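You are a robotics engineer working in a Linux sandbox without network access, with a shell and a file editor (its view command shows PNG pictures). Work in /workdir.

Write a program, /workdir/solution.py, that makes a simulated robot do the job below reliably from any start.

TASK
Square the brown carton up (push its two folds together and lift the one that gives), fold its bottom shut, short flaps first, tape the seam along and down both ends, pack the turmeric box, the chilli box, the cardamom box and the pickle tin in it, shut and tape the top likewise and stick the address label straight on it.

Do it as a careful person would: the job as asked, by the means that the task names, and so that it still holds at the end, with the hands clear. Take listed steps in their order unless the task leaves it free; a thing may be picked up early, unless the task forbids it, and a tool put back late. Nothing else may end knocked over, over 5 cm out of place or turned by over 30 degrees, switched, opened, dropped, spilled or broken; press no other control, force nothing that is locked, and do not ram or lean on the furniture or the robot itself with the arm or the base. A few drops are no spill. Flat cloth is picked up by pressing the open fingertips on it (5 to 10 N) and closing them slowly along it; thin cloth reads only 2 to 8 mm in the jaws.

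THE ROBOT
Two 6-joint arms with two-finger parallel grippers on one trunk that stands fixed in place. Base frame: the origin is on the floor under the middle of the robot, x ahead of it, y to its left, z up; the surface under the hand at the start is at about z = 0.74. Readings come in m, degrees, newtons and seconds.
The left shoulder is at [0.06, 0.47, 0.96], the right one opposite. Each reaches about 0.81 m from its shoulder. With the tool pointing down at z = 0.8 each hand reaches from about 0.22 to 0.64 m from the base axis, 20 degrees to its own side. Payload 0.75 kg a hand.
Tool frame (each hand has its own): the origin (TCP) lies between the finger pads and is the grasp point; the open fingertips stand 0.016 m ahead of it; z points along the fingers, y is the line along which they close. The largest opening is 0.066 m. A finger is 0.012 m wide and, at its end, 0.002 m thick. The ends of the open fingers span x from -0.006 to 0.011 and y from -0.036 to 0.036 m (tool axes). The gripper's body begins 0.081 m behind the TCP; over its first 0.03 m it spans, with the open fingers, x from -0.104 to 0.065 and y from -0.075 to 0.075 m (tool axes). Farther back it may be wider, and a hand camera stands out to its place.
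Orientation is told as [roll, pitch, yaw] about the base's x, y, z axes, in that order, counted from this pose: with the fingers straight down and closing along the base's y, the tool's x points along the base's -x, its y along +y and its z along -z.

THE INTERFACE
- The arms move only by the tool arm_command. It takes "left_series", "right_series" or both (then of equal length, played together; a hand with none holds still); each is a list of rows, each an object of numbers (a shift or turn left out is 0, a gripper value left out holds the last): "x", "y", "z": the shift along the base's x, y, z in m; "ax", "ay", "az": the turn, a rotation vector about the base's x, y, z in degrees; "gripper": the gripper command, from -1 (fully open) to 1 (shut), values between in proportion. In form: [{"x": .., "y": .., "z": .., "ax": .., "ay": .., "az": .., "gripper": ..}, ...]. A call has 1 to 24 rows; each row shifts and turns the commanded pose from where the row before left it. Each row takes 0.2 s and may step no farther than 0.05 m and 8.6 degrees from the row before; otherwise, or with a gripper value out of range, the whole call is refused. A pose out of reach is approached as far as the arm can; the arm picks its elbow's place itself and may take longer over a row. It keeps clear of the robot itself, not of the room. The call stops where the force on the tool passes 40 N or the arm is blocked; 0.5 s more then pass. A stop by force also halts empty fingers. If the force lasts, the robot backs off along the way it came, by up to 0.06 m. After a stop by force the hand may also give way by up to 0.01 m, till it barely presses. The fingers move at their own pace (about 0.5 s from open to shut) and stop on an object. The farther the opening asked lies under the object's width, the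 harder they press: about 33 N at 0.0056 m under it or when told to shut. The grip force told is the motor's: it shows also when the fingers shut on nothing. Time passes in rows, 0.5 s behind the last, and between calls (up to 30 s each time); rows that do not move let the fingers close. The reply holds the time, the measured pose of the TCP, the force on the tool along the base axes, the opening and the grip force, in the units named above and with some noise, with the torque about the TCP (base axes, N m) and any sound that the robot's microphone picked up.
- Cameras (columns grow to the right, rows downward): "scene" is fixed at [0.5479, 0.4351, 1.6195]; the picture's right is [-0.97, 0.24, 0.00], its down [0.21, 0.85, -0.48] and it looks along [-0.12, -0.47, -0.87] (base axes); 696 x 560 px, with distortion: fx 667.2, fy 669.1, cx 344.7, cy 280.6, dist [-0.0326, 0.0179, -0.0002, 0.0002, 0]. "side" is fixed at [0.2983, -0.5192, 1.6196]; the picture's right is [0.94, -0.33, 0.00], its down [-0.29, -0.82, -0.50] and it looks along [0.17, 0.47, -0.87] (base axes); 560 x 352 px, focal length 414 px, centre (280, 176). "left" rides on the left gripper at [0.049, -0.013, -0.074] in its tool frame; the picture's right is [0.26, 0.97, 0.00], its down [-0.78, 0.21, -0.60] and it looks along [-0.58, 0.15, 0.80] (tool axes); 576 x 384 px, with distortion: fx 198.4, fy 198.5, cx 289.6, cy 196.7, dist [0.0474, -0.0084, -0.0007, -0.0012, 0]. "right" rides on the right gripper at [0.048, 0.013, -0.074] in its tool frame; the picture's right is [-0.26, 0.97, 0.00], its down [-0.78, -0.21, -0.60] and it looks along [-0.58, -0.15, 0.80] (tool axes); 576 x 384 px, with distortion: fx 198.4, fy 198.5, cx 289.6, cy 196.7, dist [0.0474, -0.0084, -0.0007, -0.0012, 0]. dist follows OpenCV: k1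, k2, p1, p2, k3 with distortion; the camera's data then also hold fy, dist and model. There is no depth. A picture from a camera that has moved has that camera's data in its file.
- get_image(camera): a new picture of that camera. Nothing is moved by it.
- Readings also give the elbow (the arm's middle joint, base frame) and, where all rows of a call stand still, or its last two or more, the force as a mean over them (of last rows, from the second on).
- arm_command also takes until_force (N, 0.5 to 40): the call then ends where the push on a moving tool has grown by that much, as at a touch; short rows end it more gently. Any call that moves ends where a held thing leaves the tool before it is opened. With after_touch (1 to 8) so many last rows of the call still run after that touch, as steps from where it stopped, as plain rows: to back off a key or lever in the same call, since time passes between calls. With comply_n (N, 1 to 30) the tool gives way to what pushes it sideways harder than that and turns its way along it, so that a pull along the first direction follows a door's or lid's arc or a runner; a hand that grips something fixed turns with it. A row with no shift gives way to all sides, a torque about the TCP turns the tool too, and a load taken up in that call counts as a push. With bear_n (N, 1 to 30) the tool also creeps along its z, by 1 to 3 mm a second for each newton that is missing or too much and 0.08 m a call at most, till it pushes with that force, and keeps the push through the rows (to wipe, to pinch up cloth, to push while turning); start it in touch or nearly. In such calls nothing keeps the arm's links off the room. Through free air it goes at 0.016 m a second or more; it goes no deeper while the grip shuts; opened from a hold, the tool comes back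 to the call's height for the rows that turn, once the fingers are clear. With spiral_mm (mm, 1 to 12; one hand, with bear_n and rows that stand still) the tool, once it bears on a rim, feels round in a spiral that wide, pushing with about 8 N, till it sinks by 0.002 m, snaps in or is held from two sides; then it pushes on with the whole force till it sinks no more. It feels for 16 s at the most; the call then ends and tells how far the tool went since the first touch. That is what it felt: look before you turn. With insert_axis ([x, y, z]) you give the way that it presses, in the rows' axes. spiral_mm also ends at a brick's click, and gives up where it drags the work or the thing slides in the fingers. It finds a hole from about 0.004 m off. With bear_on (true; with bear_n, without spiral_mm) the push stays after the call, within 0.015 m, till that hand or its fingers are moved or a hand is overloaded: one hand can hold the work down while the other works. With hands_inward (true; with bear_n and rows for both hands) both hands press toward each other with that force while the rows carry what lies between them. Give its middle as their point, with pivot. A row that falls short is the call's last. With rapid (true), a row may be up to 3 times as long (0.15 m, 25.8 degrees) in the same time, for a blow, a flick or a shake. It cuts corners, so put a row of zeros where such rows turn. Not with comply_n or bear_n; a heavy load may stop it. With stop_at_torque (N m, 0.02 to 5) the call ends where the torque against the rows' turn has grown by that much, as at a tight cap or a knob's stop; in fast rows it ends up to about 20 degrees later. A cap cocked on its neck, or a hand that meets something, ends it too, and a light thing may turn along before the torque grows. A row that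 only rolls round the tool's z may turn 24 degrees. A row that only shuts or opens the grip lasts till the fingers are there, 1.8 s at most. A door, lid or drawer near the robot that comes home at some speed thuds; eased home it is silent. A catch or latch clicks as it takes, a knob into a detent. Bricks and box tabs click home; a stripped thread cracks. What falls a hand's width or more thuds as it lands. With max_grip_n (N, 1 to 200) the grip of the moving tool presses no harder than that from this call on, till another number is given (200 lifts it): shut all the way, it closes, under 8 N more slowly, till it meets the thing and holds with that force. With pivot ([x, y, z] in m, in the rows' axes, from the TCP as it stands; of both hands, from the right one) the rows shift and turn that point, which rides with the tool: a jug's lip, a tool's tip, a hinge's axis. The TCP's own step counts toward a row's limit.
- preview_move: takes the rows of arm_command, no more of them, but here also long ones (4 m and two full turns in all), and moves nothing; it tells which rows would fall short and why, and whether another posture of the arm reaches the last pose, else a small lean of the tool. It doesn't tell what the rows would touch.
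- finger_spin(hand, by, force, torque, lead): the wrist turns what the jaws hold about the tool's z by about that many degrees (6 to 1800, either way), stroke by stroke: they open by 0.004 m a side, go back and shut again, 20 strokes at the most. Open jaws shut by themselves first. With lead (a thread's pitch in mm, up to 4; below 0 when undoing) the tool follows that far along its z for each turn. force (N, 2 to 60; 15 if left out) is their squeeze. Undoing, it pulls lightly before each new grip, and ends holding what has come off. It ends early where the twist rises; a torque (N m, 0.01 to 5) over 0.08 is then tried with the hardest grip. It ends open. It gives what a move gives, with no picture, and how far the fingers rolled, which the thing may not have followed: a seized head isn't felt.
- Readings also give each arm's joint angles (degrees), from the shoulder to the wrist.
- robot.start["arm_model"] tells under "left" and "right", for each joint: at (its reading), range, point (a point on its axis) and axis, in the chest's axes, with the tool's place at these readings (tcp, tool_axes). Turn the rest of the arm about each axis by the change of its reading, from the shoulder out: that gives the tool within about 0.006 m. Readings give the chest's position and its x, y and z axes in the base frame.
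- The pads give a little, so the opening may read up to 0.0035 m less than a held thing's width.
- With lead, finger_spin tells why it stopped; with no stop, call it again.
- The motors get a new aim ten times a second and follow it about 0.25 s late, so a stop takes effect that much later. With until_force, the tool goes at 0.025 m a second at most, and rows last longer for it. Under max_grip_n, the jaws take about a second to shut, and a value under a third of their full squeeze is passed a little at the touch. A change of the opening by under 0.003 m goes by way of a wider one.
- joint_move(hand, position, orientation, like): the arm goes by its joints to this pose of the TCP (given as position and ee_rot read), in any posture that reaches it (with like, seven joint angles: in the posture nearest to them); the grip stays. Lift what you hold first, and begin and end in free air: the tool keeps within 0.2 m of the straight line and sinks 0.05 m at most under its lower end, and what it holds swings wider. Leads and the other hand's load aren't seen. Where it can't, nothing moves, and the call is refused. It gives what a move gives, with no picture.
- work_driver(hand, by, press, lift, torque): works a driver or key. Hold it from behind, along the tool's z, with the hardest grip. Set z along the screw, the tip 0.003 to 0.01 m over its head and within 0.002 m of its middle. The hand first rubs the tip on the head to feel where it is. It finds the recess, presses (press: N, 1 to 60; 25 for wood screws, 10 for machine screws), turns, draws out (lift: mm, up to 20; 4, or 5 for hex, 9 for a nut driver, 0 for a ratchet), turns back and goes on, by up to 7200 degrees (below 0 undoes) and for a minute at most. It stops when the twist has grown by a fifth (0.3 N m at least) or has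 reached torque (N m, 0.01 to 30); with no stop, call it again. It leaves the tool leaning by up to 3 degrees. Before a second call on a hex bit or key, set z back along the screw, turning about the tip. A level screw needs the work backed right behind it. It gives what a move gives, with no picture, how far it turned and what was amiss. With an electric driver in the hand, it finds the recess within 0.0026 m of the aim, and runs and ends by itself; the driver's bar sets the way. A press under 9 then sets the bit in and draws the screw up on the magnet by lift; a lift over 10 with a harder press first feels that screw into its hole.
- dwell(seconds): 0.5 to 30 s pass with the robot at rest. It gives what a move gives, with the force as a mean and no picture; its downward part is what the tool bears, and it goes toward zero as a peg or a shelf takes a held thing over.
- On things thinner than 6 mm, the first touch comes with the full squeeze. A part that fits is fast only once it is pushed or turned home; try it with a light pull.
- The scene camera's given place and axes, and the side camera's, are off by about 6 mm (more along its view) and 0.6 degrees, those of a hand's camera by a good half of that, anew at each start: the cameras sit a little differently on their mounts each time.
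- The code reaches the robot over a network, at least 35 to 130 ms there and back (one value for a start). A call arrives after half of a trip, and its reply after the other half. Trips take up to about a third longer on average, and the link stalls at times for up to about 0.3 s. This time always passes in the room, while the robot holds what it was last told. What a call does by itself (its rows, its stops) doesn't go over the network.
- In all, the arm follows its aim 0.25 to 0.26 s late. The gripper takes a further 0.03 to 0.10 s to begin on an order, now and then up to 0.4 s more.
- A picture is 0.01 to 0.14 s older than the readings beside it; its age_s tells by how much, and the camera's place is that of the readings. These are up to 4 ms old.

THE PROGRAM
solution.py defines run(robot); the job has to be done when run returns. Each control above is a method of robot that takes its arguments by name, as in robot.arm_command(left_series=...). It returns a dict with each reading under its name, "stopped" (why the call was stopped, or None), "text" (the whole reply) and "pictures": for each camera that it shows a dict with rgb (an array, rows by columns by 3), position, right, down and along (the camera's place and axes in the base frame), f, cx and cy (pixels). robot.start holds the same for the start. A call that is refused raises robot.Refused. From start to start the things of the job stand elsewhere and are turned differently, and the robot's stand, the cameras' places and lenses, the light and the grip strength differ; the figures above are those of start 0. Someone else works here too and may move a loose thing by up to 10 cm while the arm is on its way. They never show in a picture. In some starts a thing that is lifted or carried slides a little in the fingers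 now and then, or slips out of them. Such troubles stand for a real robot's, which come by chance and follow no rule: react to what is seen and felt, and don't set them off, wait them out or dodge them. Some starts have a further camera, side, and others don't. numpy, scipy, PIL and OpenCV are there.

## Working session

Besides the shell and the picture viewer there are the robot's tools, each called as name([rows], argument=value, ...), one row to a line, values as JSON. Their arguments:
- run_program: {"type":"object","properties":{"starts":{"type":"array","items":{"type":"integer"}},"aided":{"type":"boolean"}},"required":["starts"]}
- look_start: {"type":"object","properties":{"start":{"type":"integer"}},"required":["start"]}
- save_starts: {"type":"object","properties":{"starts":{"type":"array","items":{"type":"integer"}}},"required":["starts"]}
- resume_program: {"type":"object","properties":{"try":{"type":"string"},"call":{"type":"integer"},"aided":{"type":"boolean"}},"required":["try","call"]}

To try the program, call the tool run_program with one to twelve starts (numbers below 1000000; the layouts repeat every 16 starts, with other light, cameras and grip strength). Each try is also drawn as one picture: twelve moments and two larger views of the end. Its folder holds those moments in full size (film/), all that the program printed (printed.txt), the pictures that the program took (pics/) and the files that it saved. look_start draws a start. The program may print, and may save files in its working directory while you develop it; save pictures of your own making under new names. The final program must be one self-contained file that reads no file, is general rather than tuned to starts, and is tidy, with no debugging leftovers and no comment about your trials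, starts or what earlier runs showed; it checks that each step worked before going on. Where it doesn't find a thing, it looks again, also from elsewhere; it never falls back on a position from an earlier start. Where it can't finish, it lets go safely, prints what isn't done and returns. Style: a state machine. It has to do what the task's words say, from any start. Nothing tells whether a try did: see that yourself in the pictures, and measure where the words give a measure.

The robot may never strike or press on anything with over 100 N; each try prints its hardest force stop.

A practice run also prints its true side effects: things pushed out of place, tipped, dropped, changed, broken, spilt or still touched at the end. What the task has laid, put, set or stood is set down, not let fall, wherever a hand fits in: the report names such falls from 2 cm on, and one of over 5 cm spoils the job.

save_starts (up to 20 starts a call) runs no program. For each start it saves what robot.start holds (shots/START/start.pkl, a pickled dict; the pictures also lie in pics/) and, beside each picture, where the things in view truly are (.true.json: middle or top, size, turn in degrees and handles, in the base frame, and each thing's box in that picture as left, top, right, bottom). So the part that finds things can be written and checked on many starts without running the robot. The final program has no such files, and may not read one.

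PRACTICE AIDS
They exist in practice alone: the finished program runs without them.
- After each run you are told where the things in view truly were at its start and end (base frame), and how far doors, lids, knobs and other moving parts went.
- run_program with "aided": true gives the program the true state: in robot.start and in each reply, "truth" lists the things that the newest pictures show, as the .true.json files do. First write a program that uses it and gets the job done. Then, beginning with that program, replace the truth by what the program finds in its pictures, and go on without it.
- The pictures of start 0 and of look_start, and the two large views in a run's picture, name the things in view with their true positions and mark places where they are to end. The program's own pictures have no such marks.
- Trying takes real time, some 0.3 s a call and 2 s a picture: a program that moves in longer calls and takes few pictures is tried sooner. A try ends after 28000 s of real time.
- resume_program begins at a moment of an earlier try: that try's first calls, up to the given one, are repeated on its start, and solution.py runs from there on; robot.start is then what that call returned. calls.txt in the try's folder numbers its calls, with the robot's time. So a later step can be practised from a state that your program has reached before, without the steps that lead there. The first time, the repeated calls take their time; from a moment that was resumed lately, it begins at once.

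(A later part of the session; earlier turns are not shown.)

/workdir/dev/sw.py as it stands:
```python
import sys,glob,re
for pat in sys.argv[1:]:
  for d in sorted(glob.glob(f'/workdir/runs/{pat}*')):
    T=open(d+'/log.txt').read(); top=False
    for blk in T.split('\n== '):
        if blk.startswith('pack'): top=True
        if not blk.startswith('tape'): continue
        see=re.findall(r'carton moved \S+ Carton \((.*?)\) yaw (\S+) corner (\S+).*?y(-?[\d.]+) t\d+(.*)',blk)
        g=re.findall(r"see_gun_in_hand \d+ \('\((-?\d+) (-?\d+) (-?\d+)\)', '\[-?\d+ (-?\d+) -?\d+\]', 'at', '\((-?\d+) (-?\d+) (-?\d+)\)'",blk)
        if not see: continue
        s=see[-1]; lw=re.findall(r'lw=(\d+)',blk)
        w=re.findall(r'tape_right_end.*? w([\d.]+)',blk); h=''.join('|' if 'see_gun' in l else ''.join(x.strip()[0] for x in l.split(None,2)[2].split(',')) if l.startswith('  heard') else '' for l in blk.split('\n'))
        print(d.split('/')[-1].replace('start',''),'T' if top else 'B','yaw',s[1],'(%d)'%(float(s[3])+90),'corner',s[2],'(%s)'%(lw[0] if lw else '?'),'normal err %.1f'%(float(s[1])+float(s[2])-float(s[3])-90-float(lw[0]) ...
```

```bash
cd /workdir && grep -n "pickle\|^== \|XX" runs/068_start39/log.txt | cut -c1-170 | grep -v "== \(place\|shut\|tape\|check\)" | head -40; echo; grep -h "moved [0-9][0-9][0-9]*\.[0-9]* \(Good\|Gun\|Feeder\|Flat\)" runs/0[56]*/log.txt | awk '{for(i=1;i<=NF;i++) if($i=="moved" && $(i+1)>40) print}' | cut -c1-150; cat dev/dry.sh; cat dev/dry.py | head -120
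```

```text
1:== find_things call 0 t 0.0 cpu 0
7:  found pickle tin Good (561 -14) yaw 0.0 sup 0.86 n 575 doubt (3 3) cpu 1.0
15:    pickle tin Good (559 -14) yaw 0.0
16:== make_room call 42 t 66.7 cpu 11
17:  squaring_site 42 ('Flat (402 -245) yaw -11.3', ['cardamom box', 'pickle tin']) cpu 0.2
28:== make_room call 58 t 98.3 cpu 12
29:  squaring_site 58 ('Flat (402 -245) yaw -11.3', ['pickle tin']) cpu 0.2
31:  see 64 pickle tin moved 99.0 Good (644 -22) yaw 0.0 sup 0.75 n 82 doubt (9 5) cpu 0.2  | true (635 -24 761) y-155.0 t0
32:== make_room call 64 t 107.2 cpu 13
38:== make_room call 77 t 121.8 cpu 13
40:== square_up call 77 t 121.8 cpu 13
53:== judge_opening call 98 t 160.4 cpu 14
54:== stand call 98 t 160.4 cpu 14
153:== turn call 266 t 406.5 cpu 30
164:== pack call 294 t 458.9 cpu 31
175:== pack call 310 t 481.7 cpu 32
188:== pack call 333 t 516.6 cpu 33
199:== pack call 349 t 538.5 cpu 34
212:== pack call 371 t 571.6 cpu 35
223:== pack call 387 t 595.4 cpu 36
236:== pack call 410 t 628.7 cpu 37
237:  XX Trouble('the pickle tin cannot be taken') ['pack:2184']
238:== recover call 410 t 628.7 cpu 37
242:== pack call 434 t 652.2 cpu 56
243:  XX Trouble('the pickle tin cannot be taken') ['pack:2184']
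244:== recover call 434 t 652.2 cpu 57
247:== pack call 456 t 689.8 cpu 76
248:  XX Trouble('the pickle tin cannot be taken') ['pack:2184']
249:== recover call 456 t 689.8 cpu 76
252:== pack call 478 t 727.7 cpu 96
253:  XX Trouble('the pickle tin cannot be taken') ['pack:2184']
254:== recover call 478 t 727.7 cpu 96
257:== pack call 500 t 766.2 cpu 115
258:  XX Trouble('the pickle tin cannot be taken') ['pack:2184']
259:== recover call 500 t 766.2 cpu 115
262:== pack call 522 t 804.1 cpu 134
263:  XX Trouble('the pickle tin cannot be taken') ['pack:2184']
264:== recover call 522 t 804.1 cpu 134
265:== END call 522 t 804.1

  see 93 carton moved 94.5 Flat (490 -159) yaw -6.8 sup 0.63 n 242 doubt (4 5) cpu 0.8  | true (493 -40 742) y-97.0 t0 lw=7
  see 67 carton moved 41.2 Flat (384 -249) yaw 10.1 sup 0.88 n 303 doubt (3 4) cpu 0.1  | true (363 -131 742) y-80.0 t0
  see 80 carton moved 41.6 Flat (341 -246) yaw 9.0 sup 0.88 n 283 doubt (3 4) cpu 0.1  | true (322 -127 742) y-81.0 t0
  see 98 carton moved 62.7 Flat (413 -342) yaw -1.4 sup 0.87 n 326 doubt (3 4) cpu 0.9  | true (421 -222 742) y-91.0 t0
  see 43 cardamom box moved 51.5 Good (504 95) yaw 19.8 sup 0.74 n 81 doubt (5 5) cpu 0.2  | true (498 94 755) y-160.0 t0
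  see 68 carton moved 51.0 Flat (457 -273) yaw 17.9 sup 0.83 n 262 doubt (4 6) cpu 0.1 
  see 44 chilli box moved 68.7 Good (433 37) yaw -94.6 sup 0.77 n 141 doubt (3 5) cpu 0.2  | true (437 39 757) y-94.0 t0
  see 364 chilli box moved 74.3 Good (432 66) yaw 32.8 sup 0.53 n 43 doubt (7 9) cpu 0.2  | true (433 61 757) y32.0 t0
  see 44 chilli box moved 105.3 Good (532 137) yaw 14.0 sup 0.67 n 93 doubt (6 4) cpu 0.2  | true (531 135 757) y14.0 t0
  see 442 cardamom box moved 64.8 Good (336 4) yaw 415.9 sup 0.88 n 77 doubt (5 6) cpu 0.2  | true (335 7 755) y57.0 t0
  see 269 turmeric box moved 61.0 Good (307 52) yaw 86.4 sup 0.85 n 121 doubt (4 5) cpu 0.4  | true (297 52 757) y-93.0 t0
  see 260 turmeric box moved 80.4 Good (298 27) yaw 96.4 sup 0.75 n 119 doubt (4 6) cpu 0.4  | true (303 25 757) y-85.0 t0
  see 377 chilli box moved 88.0 Good (327 40) yaw 54.6 sup 0.90 n 122 doubt (4 5) cpu 0.4  | true (326 42 757) y55.0 t0
  see 299 turmeric box moved 83.9 Good (343 -29) yaw 100.0 sup 0.81 n 112 doubt (5 6) cpu 0.4  | true (347 -31 757) y-81.0 t0
  see 317 chilli box moved 57.3 Good (401 79) yaw 23.2 sup 0.71 n 116 doubt (5 4) cpu 0.4  | true (396 79 757) y23.0 t0
  see 625 gun moved 89.9 Gun (461 -533) yaw 10.3 sup 0.82 n 195 doubt (5 4) cpu 0.3  | true (544 -499 769) y10.0 t0
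  see 632 turmeric box moved 49.4 Good (478 252) yaw -33.3 sup 0.72 n 115 doubt (4 4) cpu 0.2  | true (473 255 757) y147.0 t0
  see 64 pickle tin moved 85.0 Good (624 -43) yaw 0.0 sup 0.83 n 105 doubt (8 5) cpu 0.3  | true (618 -42 761) y-144.0 t0
  see 63 cardamom box moved 60.4 Good (408 4) yaw -50.7 sup 0.86 n 76 doubt (6 6) cpu 0.3  | true (404 1 755) y-53.0 t0
  see 376 cardamom box moved 62.3 Good (498 354) yaw 9.1 sup 0.85 n 76 doubt (6 4) cpu 0.2  | true (504 350 755) y9.0 t0
  see 357 pickle tin moved 84.8 Good (531 293) yaw 180.0 sup 0.68 n 68 doubt (4 5) cpu 0.2  | true (520 292 761) y-173.0 t0
  see 445 pickle tin moved 93.0 Good (590 247) yaw 0.0 sup 0.67 n 56 doubt (8 7) cpu 0.3  | true (589 246 761) y-57.0 t0
  see 64 pickle tin moved 99.0 Good (644 -22) yaw 0.0 sup 0.75 n 82 doubt (9 5) cpu 0.2  | true (635 -24 761) y-155.0 t0
  see 297 turmeric box moved 90.6 Good (509 208) yaw 46.6 sup 0.92 n 135 doubt (5 5) cpu 0.2  | true (509 210 757) y46.0 t0
#!/bin/bash
cd /workdir; export OMP_NUM_THREADS=1 OPENBLAS_NUM_THREADS=1; printf '%s\n' "$@" | xargs -P2 -I{} sh -c 'python3 dev/dry2.py {} 2>&1 | uniq | head -${H:-4} | sed "s/^/{}: /" | cut -c1-330'
import sys,os,pickle,runpy,numpy as np,json
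os.chdir('/tmp'); G=runpy.run_path('/workdir/solution.py'); fk,ik,vr,R2rpy=G['fk'],G['ik'],G['vr'],G['R2rpy']
class Fake:
    class Refused(Exception): pass
    def __init__(s):
        s.start=pickle.load(open(os.environ.get('ST') or '/workdir/shots/0/start.pkl','rb')); s.resume(); s.L=dict(s.start)
        s.q={h:np.delete(s.start[h+'_joint angles'],2) for h in ('left','right')}; s.c={h:fk(h,s.q[h]) for h in s.q}
    def resume(s):
        if len(sys.argv)<3: return
        import glob; R=glob.glob('/workdir/runs/'+sys.argv[1]+'*')[0]
        t=[float(l.split()[1]) for l in open(R+'/calls.txt') if l.split()[0]==sys.argv[2]][0]
        s.start.update([d for d in map(json.loads,open(R+'/q.txt')) if d['t']<=t+.11][-1])
    def arm_command(s,**k):
        for h in s.q:
            for r in k.get(h+'_series',[]):
                p,R=s.c[h]; s.c[h]=(p+[r.get(a,0) for a in 'xyz'],vr([r.get('a'+a,0) for a in 'xyz'])@R)
                s.q[h]=min((ik(h,*s.c[h],f) for f in (0,1)),key=lambda q:abs(q-s.q[h]).sum())
                if s.q[h][2]<25: print('near stretch',h,s.c[h][0])
                if 'gripper' in r: s.L[h+'_gripper_width']=(1-r['gripper'])*.033
            s.L[h+'_joint angles']=list(np.insert(s.q[h],2,0)); s.L[h+'_position']=list(s.c[h][0]); s.L[h+'_ee_rot']=list(R2rpy(s.c[h][1]))
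        return dict(s.L)
    def dwell(s,**k): return dict(s.L)
    def get_image(s,**k): return {'pictures':s.start.get('pictures'),'truth':json.load(open('/workdir/shots/0/pics/000_scene.true.json'))['things']}
G['run'](Fake())
L=[l for l in open('/tmp/log.txt') if 'LIMIT' in l]; print(''.join(L[:12]),'dry ok')
```

```bash
cd /workdir && cat dev/dry2.py; cat dev/b.sh; cat dev/ed.py; grep -l "gun moved 89.9" runs/*/log.txt;  grep -l "carton moved 94.5\|carton moved 62.7 Flat\|carton moved 51.0" runs/*/log.txt
```

```text
"""dry run of solution.py on a kinematic fake: dry2.py START [START...] or run:call"""
import sys,os,pickle,numpy as np,json,glob,types,traceback,time
arg=sys.argv[1]; D='/tmp/dry/'+arg.replace(':','_'); os.makedirs(D,exist_ok=True); os.chdir(D)
M=types.ModuleType('solution'); sys.modules['solution']=M; M.DRY=True; exec(compile(open('/workdir/solution.py').read(),'/workdir/solution.py','exec'),M.__dict__)
ST=int(arg.split(':')[0].split('start')[-1])
class Fake:
    class Refused(Exception): pass
    def __init__(s):
        s.start=pickle.load(open('/workdir/shots/%d/start.pkl'%(ST%32),'rb'))
        if ':' in arg:
            r,c=arg.split(':'); s.start.update(M._U(open(f'/workdir/runs/{r}/ck_{c}.pkl','rb')).load()[2])
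        s.L=dict(s.start); s.A={h:M.Arm(h) for h in ('left','right')}; s.q={h:np.delete(s.start[h+'_joint angles'],2) for h in s.A}
        for a in s.A.values(): a.point=np.zeros(3); a.LOW=a.LOW-4; a.HIGH=a.HIGH+4
        s.c={h:s.A[h].pose(s.q[h]) for h in s.A}
    def arm_command(s,**k):
        names=[f.name for f in traceback.extract_stack()]
        for h,a in s.A.items():
            for r in k.get(h+'_series',[]):
                s.c[h]=M.Goal(s.c[h].place+[r.get(x,0) for x in 'xyz'],M.turn([r.get('a'+x,0) for x in 'xyz'])@s.c[h].axes)
                P=a.postures(s.c[h])
                if not P: M.log('  !! fake: out of reach',h,M.ii(s.q[h]))
                c=min(P or [s.q[h]],key=lambda q:abs(q-s.q[h]).sum()); s.q[h]=np.clip(s.q[h],c-a.FRICTION,c+a.FRICTION)
                if 'gripper' in r:
                    w=round((1-r['gripper'])*.033,4)
                    if w==0:
                        f=sys._getframe()
                        while f and f.f_code.co_name!='lift_good': f=f.f_back
                        w=f.f_locals['good'].size[1] if f else .0217 if 'take_gun' in names or 'pick_up_fallen_gun' in names else .0024 if 'crease_long_flap' in names else .0065 if 'fold_short_flaps' in names else 0
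                    s.L[h+'_gripper_width']=w
            s.L[h+'_joint angles']=list(np.insert(s.q[h],2,0))
        s.L['t']=round(s.L['t']+.2*len(k.get('left_series') or k.get('right_series'))+.8,1); s.L['stopped']=None; s.L['heard']='rip' if 'draw_tape' in names else ''
        return dict(s.L)
    def joint_move(s,hand,like,**k):
        s.q[hand]=np.delete(like,2); s.c[hand]=s.A[hand].pose(s.q[hand]); s.L[hand+'_joint angles']=like; s.L['t']+=2; return dict(s.L)
    def dwell(s,**k): return dict(s.L)
    def get_image(s,**k): s.pics=getattr(s,'pics',0)+1; return {'pictures':s.start.get('pictures')}
exec(open('/workdir/dev/mock.py').read(),M.__dict__); M.ST=ST
F=Fake(); M.run(F); print(arg,'dry ok, t',F.L['t'],'pics',F.pics,'cpu %.0f'%time.process_time(), dict(M.SEEN))
#!/bin/bash
# b.sh 'python tail' [run_dir:call ...] : builds solution.py = src + shim + tail (+ embedded checkpoints)
cd /workdir; X=$1; shift; cat src/*.py dev/shim.py > solution.py; if [ -f "$X" ]; then cat $X; else echo "$X"; fi >> solution.py
python3 - "$@" >> solution.py <<'P'
import sys,base64
print('RESUME =',[base64.b64encode(open('/workdir/runs/%s/ck_%s.pkl'%tuple(a.split(':')),'rb').read()).decode() for a in sys.argv[1:]])
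P
python3 -m py_compile solution.py
import glob
def sub(a,b):
    hits=[(f,open(f).read()) for f in glob.glob('/workdir/src/*.py')]; hits=[(f,s) for f,s in hits if a in s]
    assert len(hits)==1 and hits[0][1].count(a)==1,(a,[(f,s.count(a)) for f,s in hits]); f,s=hits[0]; open(f,'w').write(s.replace(a,b))
def redef(name,new):
    """replace a whole def (with its decorators) by new text"""
    import ast
    found=[]
    for f in glob.glob('/workdir/src/*.py'):
        s=open(f).read()
        for top in ast.parse(s).body:
            for n,full in [(top,getattr(top,'name',''))]+[(m,top.name+'.'+getattr(m,'name','')) for m in (top.body if isinstance(top,ast.ClassDef) else [])]:
                if full==name or full.endswith('.'+name): found.append((f,s,n))
    assert len(found)==1,(name,len(found)); f,s,n=found[0]; L=s.split('\n'); a=min([n.lineno]+[d.lineno for d in n.decorator_list])-1
    new=new.strip('\n'); L[a:n.end_lineno+(0 if new else 1)]=new.split('\n') if new else []; open(f,'w').write('\n'.join(L))
runs/064_start16/log.txt
runs/051_start0/log.txt
runs/051_start12/log.txt
runs/051_start14/log.txt
```

```bash
cd /workdir && cat dev/mock.py; grep -B6 -A8 "gun moved 89.9" runs/064_start16/log.txt | cut -c1-200; grep -h "gun moved" runs/06*/log.txt | awk '$5>15' | cut -c1-140
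```

```text
def _survey(j):
    j.tour(j.TOUR); j.things, j.table, off = _U(open('/workdir/dev/layouts.pkl','rb')).load()[ST % 16]
    if ST >= 16: rng = np.random.default_rng(ST); off = [rng.normal(size=6) * a.OFFSET_SPREAD * .9 for a in j.arms]
    for a, o in zip(j.arms, off): a.offset = o; j.body.start_afresh(a)
Bench.survey = _survey
def _search(e, thing, views, area, others=()):
    e.last = ''; e.seen = replace(thing); return e.seen, Fit(thing.values, np.zeros(3), 1, 100)
Eyes.search = _search
fit = lambda build, start, *a, **k: Fit(np.array(start, float) + (vec(0,0,0,0,_droop(),0) if len(start) == 6 else 0), np.zeros(3), 1, 100)
View.tint_step = lambda v, p, o: np.ones(len(p))
Arm.strain = lambda a, q: np.zeros(6)
_play = Body.play
def _play2(b, rows, **k):
    gap = 1
    for row in rows[::2]:
        m, t = [a.balls(row[a][0] if a in row else a.aim, a.width) for a in b.arms]; gap = min(gap, (np.linalg.norm(m[:, None, :3] - t[:, :3], axis=2) - m[:, 3:] - t[:, 3]).min())
    if gap < .025: log('  near', caller().split(':')[0], int(gap * 1000))
    return _play(b, rows, **k)
Body.play = _play2
_caller = caller
def caller(): return next((f'{f.name}:{f.lineno}' for f in traceback.extract_stack()[::-1] if f.name not in ('_play2', 'caller', 'new', '_', '<lambda>', 'move', 'move_one', 'move_both', 'reach', 'reach_one', 'reach_both', '<dictcomp>', 'see', 'approach', '<listcomp>')), '')
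def _play2(b, rows, **k):
    gap = 1
    for row in rows[::2]:
        qs = [row[a][0] if a in row else a.aim for a in b.arms]; R = b.right; load = R.load
        if type(R.held) is Gun: R.load = load[[0, 1, 3]]
        m, t = [a.balls(q, a.width) for a, q in zip(b.arms, qs)]; R.load = load; gap = min(gap, (np.linalg.norm(m[:, None, :3] - t[:, :3], axis=2) - m[:, 3:] - t[:, 3]).min())
        if type(R.held) is Gun: gap = min(gap, clearance(m, [R.held.solids(Frame(*R.chain(qs[1])[2:]).carrying(Gun.in_jaws(np.zeros(6))))[2][1]]))
    if gap < .025: log('  near', caller().split(':')[0], int(gap * 1000))
    return _play(b, rows, **k)
Body.play = _play2

def _droop():
    import os
    names = [f.name for f in traceback.extract_stack()]; d = [float(x) for x in os.environ.get('DROOP', '2,2').split(',')]
    return d[1] if 'tape_seam' in names or 'tape_left_end' in names else d[0]
   m 613 fold_long_flaps:1692 | r (447 -285 864) e(1 0 2) F[0 -1 6] w9.8 q5=110 T0.09
   m 614 fold_long_flaps:1693 | r (465 -327 861) e(-1 -1 -1) F[-10 1 5] w11.6 q5=114 T-0.15
   m 615 hold_long_flaps:1704 | l (403 -124 849) e(-2 0 2) F[0 -2 20] w64.4 q5=30 T0.06
  see 619 carton moved 1.6 Carton (436 -190) yaw 25.1 corner 92.8 flaps [90 92 91 92] sup 0.77 n 368 doubt (3 4) cpu 0.1  | true (504 -149 792) y-64.0 t90 btf=90 ftf=90 ltf=90 lw=88 rbf=89 rtf=91
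== tape call 619 t 940.5 cpu 66
   a 622 take_gun:1757 r (419 -538 830) e(0 -1 -2) [-9 19 112 -5 55 164] 10.6s
  see 625 gun moved 89.9 Gun (461 -533) yaw 10.3 sup 0.82 n 195 doubt (5 4) cpu 0.3  | true (544 -499 769) y10.0 t0
   a 628 take_gun:1757 r (510 -523 833) e(2 1 1) [-5 31 89 -5 65 168] 3.4s
  see 631 gun moved 0.7 Gun (461 -533) yaw 10.4 sup 0.73 n 206 doubt (5 3) cpu 0.3  | true (544 -499 769) y10.0 t0
   m 632 take_gun:1758 | r (507 -524 764) e(-1 0 2) F[2 0 2] w50.4 q5=55 T-0.08
   m 633 take_gun:1759 | r (506 -523 762) e(-2 1 1) F[-3 0 3] w21.7 q5=55 T0.07
   m 634 take_gun:1765 | r (395 -552 999) e(5 -2 4) F[-2 -1 -9] w21.7 q5=116 T0.16
  see_gun_in_hand 642 ('(190 31 -12)', '[0 2 0]') cpu 0.1
   a 644 draw_tape:1886 r (503 -336 798) e(0 -1 0) [-16 43 116 -45 -72 79] 4.2s
  see 648 carton moved 0.6 Carton (435 -190) yaw 25.3 corner 92.7 flaps [90 92 92 92] sup 0.78 n 321 doubt (3 4) cpu 0.1  | true (504 -149 792) y-64.0 t90 bbf=90 btf=90 ftf=90 ltf=90 lw=88 rtf=91
  see 539 gun moved 15.1 Gun (388 -506) yaw -0.3 sup 0.64 n 195 doubt (6 3) cpu 0.2  | true (479 -494 769) y-1.0 t0
  see 625 gun moved 89.9 Gun (461 -533) yaw 10.3 sup 0.82 n 195 doubt (5 4) cpu 0.3  | true (544 -499 769) y10.0 t0
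```

```bash
cd /workdir && cat dev/tt.py; python3 dev/tt.py 068 | cut -c1-200 | head -50
```

```text
import sys,glob,re,numpy as np,warnings
warnings.simplefilter('ignore')
for pat in sys.argv[1:]:
  for d in sorted(glob.glob(f'/workdir/runs/{pat}*')):
    cur={}
    for l in open(d+'/log.txt'):
        m=re.match(r'\s+tint (\w+) \[(-?\d+) (-?\d+) (-?\d+)\] (.*)',l)
        if m:
            k='S' if int(m[4])>5 else 'L' if int(m[3])>0 else 'R'
            v=np.array([np.nan if x=='-' else float(x) for x in m[5].split()]); cur[k]=np.fmax(cur.get(k,v),v)
        if 'tape_gaps' in l and l.startswith('  tape_gaps'):
            f=lambda v:' '.join('-' if x!=x else '%d'%x for x in v)
            s=cur.get('S',np.array([np.nan]))
            print(d.split('/')[-1].replace('start',''),l.split()[1],'R',f(cur.get('R',[])),'| L',f(cur.get('L',[])),'| S',f(np.sort(s)[[0,1,2,3]] if len(s)>3 else s),'m',f([np.nanmedian(s)]),re.findall(r"the ([\w ]+)'",l) or ''); cur={}
068_28 309 R 23 23 23 22 24 25 | L 8 8 6 7 8 9 | S 59 60 60 60 m 61 
068_29 247 R 33 31 28 28 31 36 | L 13 10 12 8 11 7 | S 51 52 56 56 m 59 
068_29 604 R 0 1 1 1 0 1 | L 11 12 12 14 14 14 | S 41 52 53 54 m 58 ['right end']
068_29 697 R 30 30 29 25 26 28 | L 16 15 14 13 16 18 | S 34 49 50 51 m 57 
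068_30 266 R 31 34 30 28 25 27 | L 7 7 8 8 9 10 | S 58 59 60 61 m 64 
068_30 612 R 33 34 35 36 39 38 | L 11 12 11 12 12 14 | S 57 59 59 60 m 62 
068_32 262 R 17 18 18 20 17 18 | L 18 17 14 15 13 12 | S 62 62 62 62 m 64 
068_32 595 R 26 28 30 31 29 27 | L 18 16 18 19 17 17 | S 60 62 62 62 m 65 
068_33 275 R 26 28 28 28 28 35 | L 8 7 5 7 6 8 | S 59 60 60 60 m 63 
068_33 624 R 2 2 2 2 2 4 | L 3 2 3 2 1 0 | S 58 60 60 60 m 63 ['right end', 'left end']
068_33 719 R 0 1 0 2 2 1 | L 13 11 13 14 14 14 | S 58 60 60 60 m 63 ['right end']
068_33 815 R 2 2 2 1 0 2 | L 10 12 11 12 12 14 | S 57 59 60 61 m 62 ['right end']
068_33 910 R 1 3 2 2 2 0 | L 11 11 9 11 14 15 | S 58 59 60 61 m 63 ['right end']
068_34 307 R 26 27 24 23 24 23 | L 4 5 4 7 7 8 | S 60 62 62 63 m 64 
068_34 662 R 35 34 36 36 39 41 | L 6 6 5 7 5 5 | S 60 61 61 62 m 63 
068_36 292 R 39 37 34 36 34 35 | L 4 7 9 11 13 16 | S 54 57 58 59 m 62 
068_36 654 R 37 38 39 40 42 40 | L 11 10 9 10 11 13 | S 53 57 58 61 m 63 
068_39 266 R 30 30 27 28 29 30 | L 6 5 6 8 10 9 | S 59 60 60 61 m 63 
068_43 246 R 16 12 13 14 12 13 | L 22 19 20 17 15 14 | S 61 61 61 62 m 64 
068_43 571 R 26 30 29 27 25 28 | L 20 18 18 19 19 18 | S 58 59 60 61 m 63 
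068_56 321 R 30 30 29 30 29 32 | L 29 28 28 29 30 31 | S 59 60 61 61 m 63 
068_56 663 R 36 36 35 38 37 36 | L 20 21 17 17 18 18 | S 58 58 59 60 m 62 
068_58 264 R 18 20 18 18 17 18 | L 52 53 60 55 58 58 | S 58 59 59 61 m 62 
068_58 623 R 22 21 24 27 23 26 | L 16 17 13 12 15 15 | S 59 59 60 60 m 62 
```

```bash
cd /workdir && python3 dev/sw.py 068 071 | cut -c1-220; grep -n "heard\|tape_right_end\|see_gun" runs/071_start33/log.txt | cut -c1-170 | head -30
```

```text
068_28 B yaw 25.7 (26) corner 89.7 (88) normal err 1.4 droop 5 3 4 4 5 | across 1 -1 -2 -6 | w 19.7 19.7 ||rr|rrr|rrrr|rrs
068_29 B yaw 28.7 (29) corner 88.6 (87) normal err 1.3 droop 0 -3 4 5 6 | across 4 -20 -3 -7 | w 21.5 21.4 ||rr|rrr|rrrr|rs
068_29 T yaw 24.5 (25) corner 93.3 (87) normal err 5.8 droop 2 -1 10 11 11 | across 8 -37 -3 0 | w 21.9 21.7 ||rs|rrr|rrr|rsrs
068_29 T yaw 24.6 (25) corner 93.4 (87) normal err 6.0 droop 1 -3 2 2 2 | across 9 -17 -3 6 | w 19.7 20.7 ||rr|rrr|rrrr|rrs
068_30 B yaw 27.5 (27) corner 89.5 (89) normal err 1.0 droop 3 2 1 1 2 | across 5 3 -2 -5 | w 21.6 21.6 ||rr|rrr|rrr|rrs
068_30 T yaw 28.1 (28) corner 89.8 (89) normal err 0.9 droop 3 3 2 3 3 | across 1 2 -3 -2 | w 21.8 22.4 ||rr|rrr|rrr|rrsrs
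068_31 B yaw 29.6 (29) corner 88.3 (89) normal err -0.1 droop 2 4 4 5 6 | across -3 0 1 -6 | w 20.0 20.0 ||rr|rr|rrrr|rrs
068_31 B yaw 30.4 (30) corner 88.5 (89) normal err -0.1 droop 3 4 5 5 7 | across -3 1 0 -7 | w 21.6 21.6 ||rr|rrr|rrr|rrs
068_31 B yaw 30.7 (30) corner 88.4 (89) normal err 0.1 droop 2 4 4 5 5 | across -5 3 1 -4 | w 20.1 20.1 ||rr|rrrr|rrrr|rrs
068_31 B yaw 31.2 (31) corner 88.5 (89) normal err -0.3 droop 0 2 4 4 5 | across -6 -6 2 -9 | w 19.9 19.9 ||rr|rrr|rrrr|rrs
068_31 B yaw 31.6 (31) corner 88.4 (89) normal err 0.0 droop 2 4 5 6 6 | across -7 -1 -5 -5 | w 20.0 20.0 ||rr|rrrr|rrr|rrs
068_32 B yaw 26.4 (27) corner 90.7 (89) normal err 1.1 droop 2 3 4 4 5 | across -1 1 -3 -3 | w 21.7 21.7 ||rr|rrr|rrrr|rrs
068_32 T yaw 26.0 (27) corner 92.2 (89) normal err 2.2 droop 4 4 4 5 5 | across -1 -1 -1 1 | w 21.8 22.7 ||rr|rrr|rrrr|rrsrs
068_33 B yaw 28.1 (27) corner 88.0 (87) normal err 2.1 droop -1 -1 0 1 4 | across 2 -3 -2 -11 | w 21.7 21.7 ||rr|rrrr|rrrr|rrs
068_33 T yaw 25.6 (25) corner 92.8 (87) normal err 6.4 droop -2 -2 -10 -9 -12 | across -2 28 -2 4 | w 21.8 22.8 ||r|srrrr|rrrr|s
068_33 T yaw 25.5 (25) corner 93.1 (87) normal err 6.6 droop -4 -6 -2 -1 0 | across 9 -17 -3 -3 | w 21.6 22.2 ||rsrs|rrrr|rrrr|rsrrs
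068_33 T yaw 25.5 (25) corner 93.1 (87) normal err 6.6 droop -1 -1 -10 -9 -10 | across 2 32 -3 1 | w 22.0 24.9 ||rsr|srrr|rrr|rsrrs
068_33 T yaw 25.5 (25) corner 93.1 (87) normal err 6.6 droop -1 -2 -10 -9 -13 | across 2 32 -5 13 | w 21.7 24.6 ||rsr|srrrr|rrrr|rsrrs
068_34 B yaw 30.8 (31) corner 89.5 (89) normal err 0.3 droop 5 5 5 6 6 | across 0 4 -1 -1 | w 19.8 19.8 ||rr|rrr|rrrr|rrs
068_34 T yaw 27.9 (28) corner 90.1 (89) normal err 1.0 droop 4 4 5 6 4 | across 0 -5 -4 9 | w 19.6 19.6 ||rrr|rr|rrrr|rrs
068_36 B yaw 27.5 (27) corner 90.2 (88) normal err 2.7 droop 0 0 0 0 1 | across -1 3 1 -4 | w 21.8 21.8 ||rrr|rr|rrrr|rrs
068_36 T yaw 26.0 (26) corner 92.3 (88) normal err 4.3 droop -1 0 -3 -2 -1 | across -2 9 1 -2 | w 21.8 22.6 ||rr|rrr|rrrr|rrsrs
068_39 B yaw 27.3 (27) corner 88.6 (87) normal err 1.9 droop 1 1 2 3 5 | across 4 -3 1 -7 | w 22.0 22.0 ||rr|rrr|rrrr|rrs
068_43 B yaw 26.8 (27) corner 89.7 (88) normal err 1.5 droop 2 2 4 3 4 | across 1 -4 0 -1 | w 21.7 21.7 ||rr|rrr|rrrr|rrs
068_43 T yaw 25.5 (25) corner 92.7 (88) normal err 5.2 droop -1 -3 0 0 -1 | across 5 -13 0 6 | w 20.7 21.5 ||rrr|rrr|rrrr|rrsrs
068_56 B yaw 26.7 (28) corner 90.3 (88) normal err 1.0 droop 1 2 2 2 4 | across 1 2 1 -1 | w 21.5 21.5 ||rr|rrr|rrrr|rrs
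068_56 T yaw 25.3 (26) corner 92.2 (88) normal err 3.5 droop -4 -4 -6 -5 -4 | across 3 8 1 -4 | w 21.8 22.5 ||rr|rrrr|rrrr|rrsrs
068_58 B yaw 28.3 (29) corner 89.5 (88) normal err 0.8 droop -8 -6 -5 -3 0 | across 0 -5 -5 -6 | w 21.7 21.7 ||rr|rr|rrrr|rs
068_58 T yaw 25.4 (25) corner 92.3 (88) normal err 4.7 droop 1 0 -9 -8 -7 | across 0 32 -3 -1 | w 21.6 23.9 ||rr|rrr|rrrr|rsrs
10:  see_gun_in_hand 560 ('(189 34 -1)', '[0 -2 0]', 'at', '(-198 -40 193)', 'sup 0.51', ' | true (513 -105 792) y-65.0 t90 bbf=90 btf=90 ftf=90 ltf=90 lw=87 rtf=91') cpu
12:   a 562 tape_right_end:1898 r (509 -284 809) e(2 0 1) [-13 44 112 -40 -69 84] 4.7s
14:  see_gun_in_hand 570 ('(188 34 0)', '[0 -2 0]', 'at', '(-162 3 -29)', 'sup 0.50', ' | true (513 -105 792) y-65.0 t90 btf=90 ftf=90 ltf=90 lw=87 rtf=91') cpu 0.2
18:  heard 576 rip
31:  heard 600 rip
39:  see_gun_in_hand 616 ('(189 30 -10)', '[0 1 -1]', 'at', '(-121 -13 33)', 'sup 0.44', ' | true (513 -105 792) y-65.0 t90 btf=90 ftf=90 ltf=90 lw=87 rtf=91') cpu 0.1
43:  heard 620 rip
45:  heard 621 rip, rip
47:  see_gun_in_hand 625 ('(190 32 -12)', '[0 2 0]', 'at', '(-11 -2 17)', 'sup 0.49', ' | true (513 -104 792) y-65.0 t90 btf=90 ftf=90 ltf=90 lw=87 rtf=91') cpu 0.1
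50:  heard 628 rip, rip, rip
53:  heard 629 rip
55:  see_gun_in_hand 633 ('(188 34 -14)', '[0 3 0]', 'at', '(162 -1 -1)', 'sup 0.59', ' | true (513 -104 792) y-65.0 t90 btf=90 ftf=90 ltf=90 lw=87 rtf=91') cpu 0.1
59:  heard 636 rip
61:  heard 637 snap, rip
63:  heard 638 snap
```

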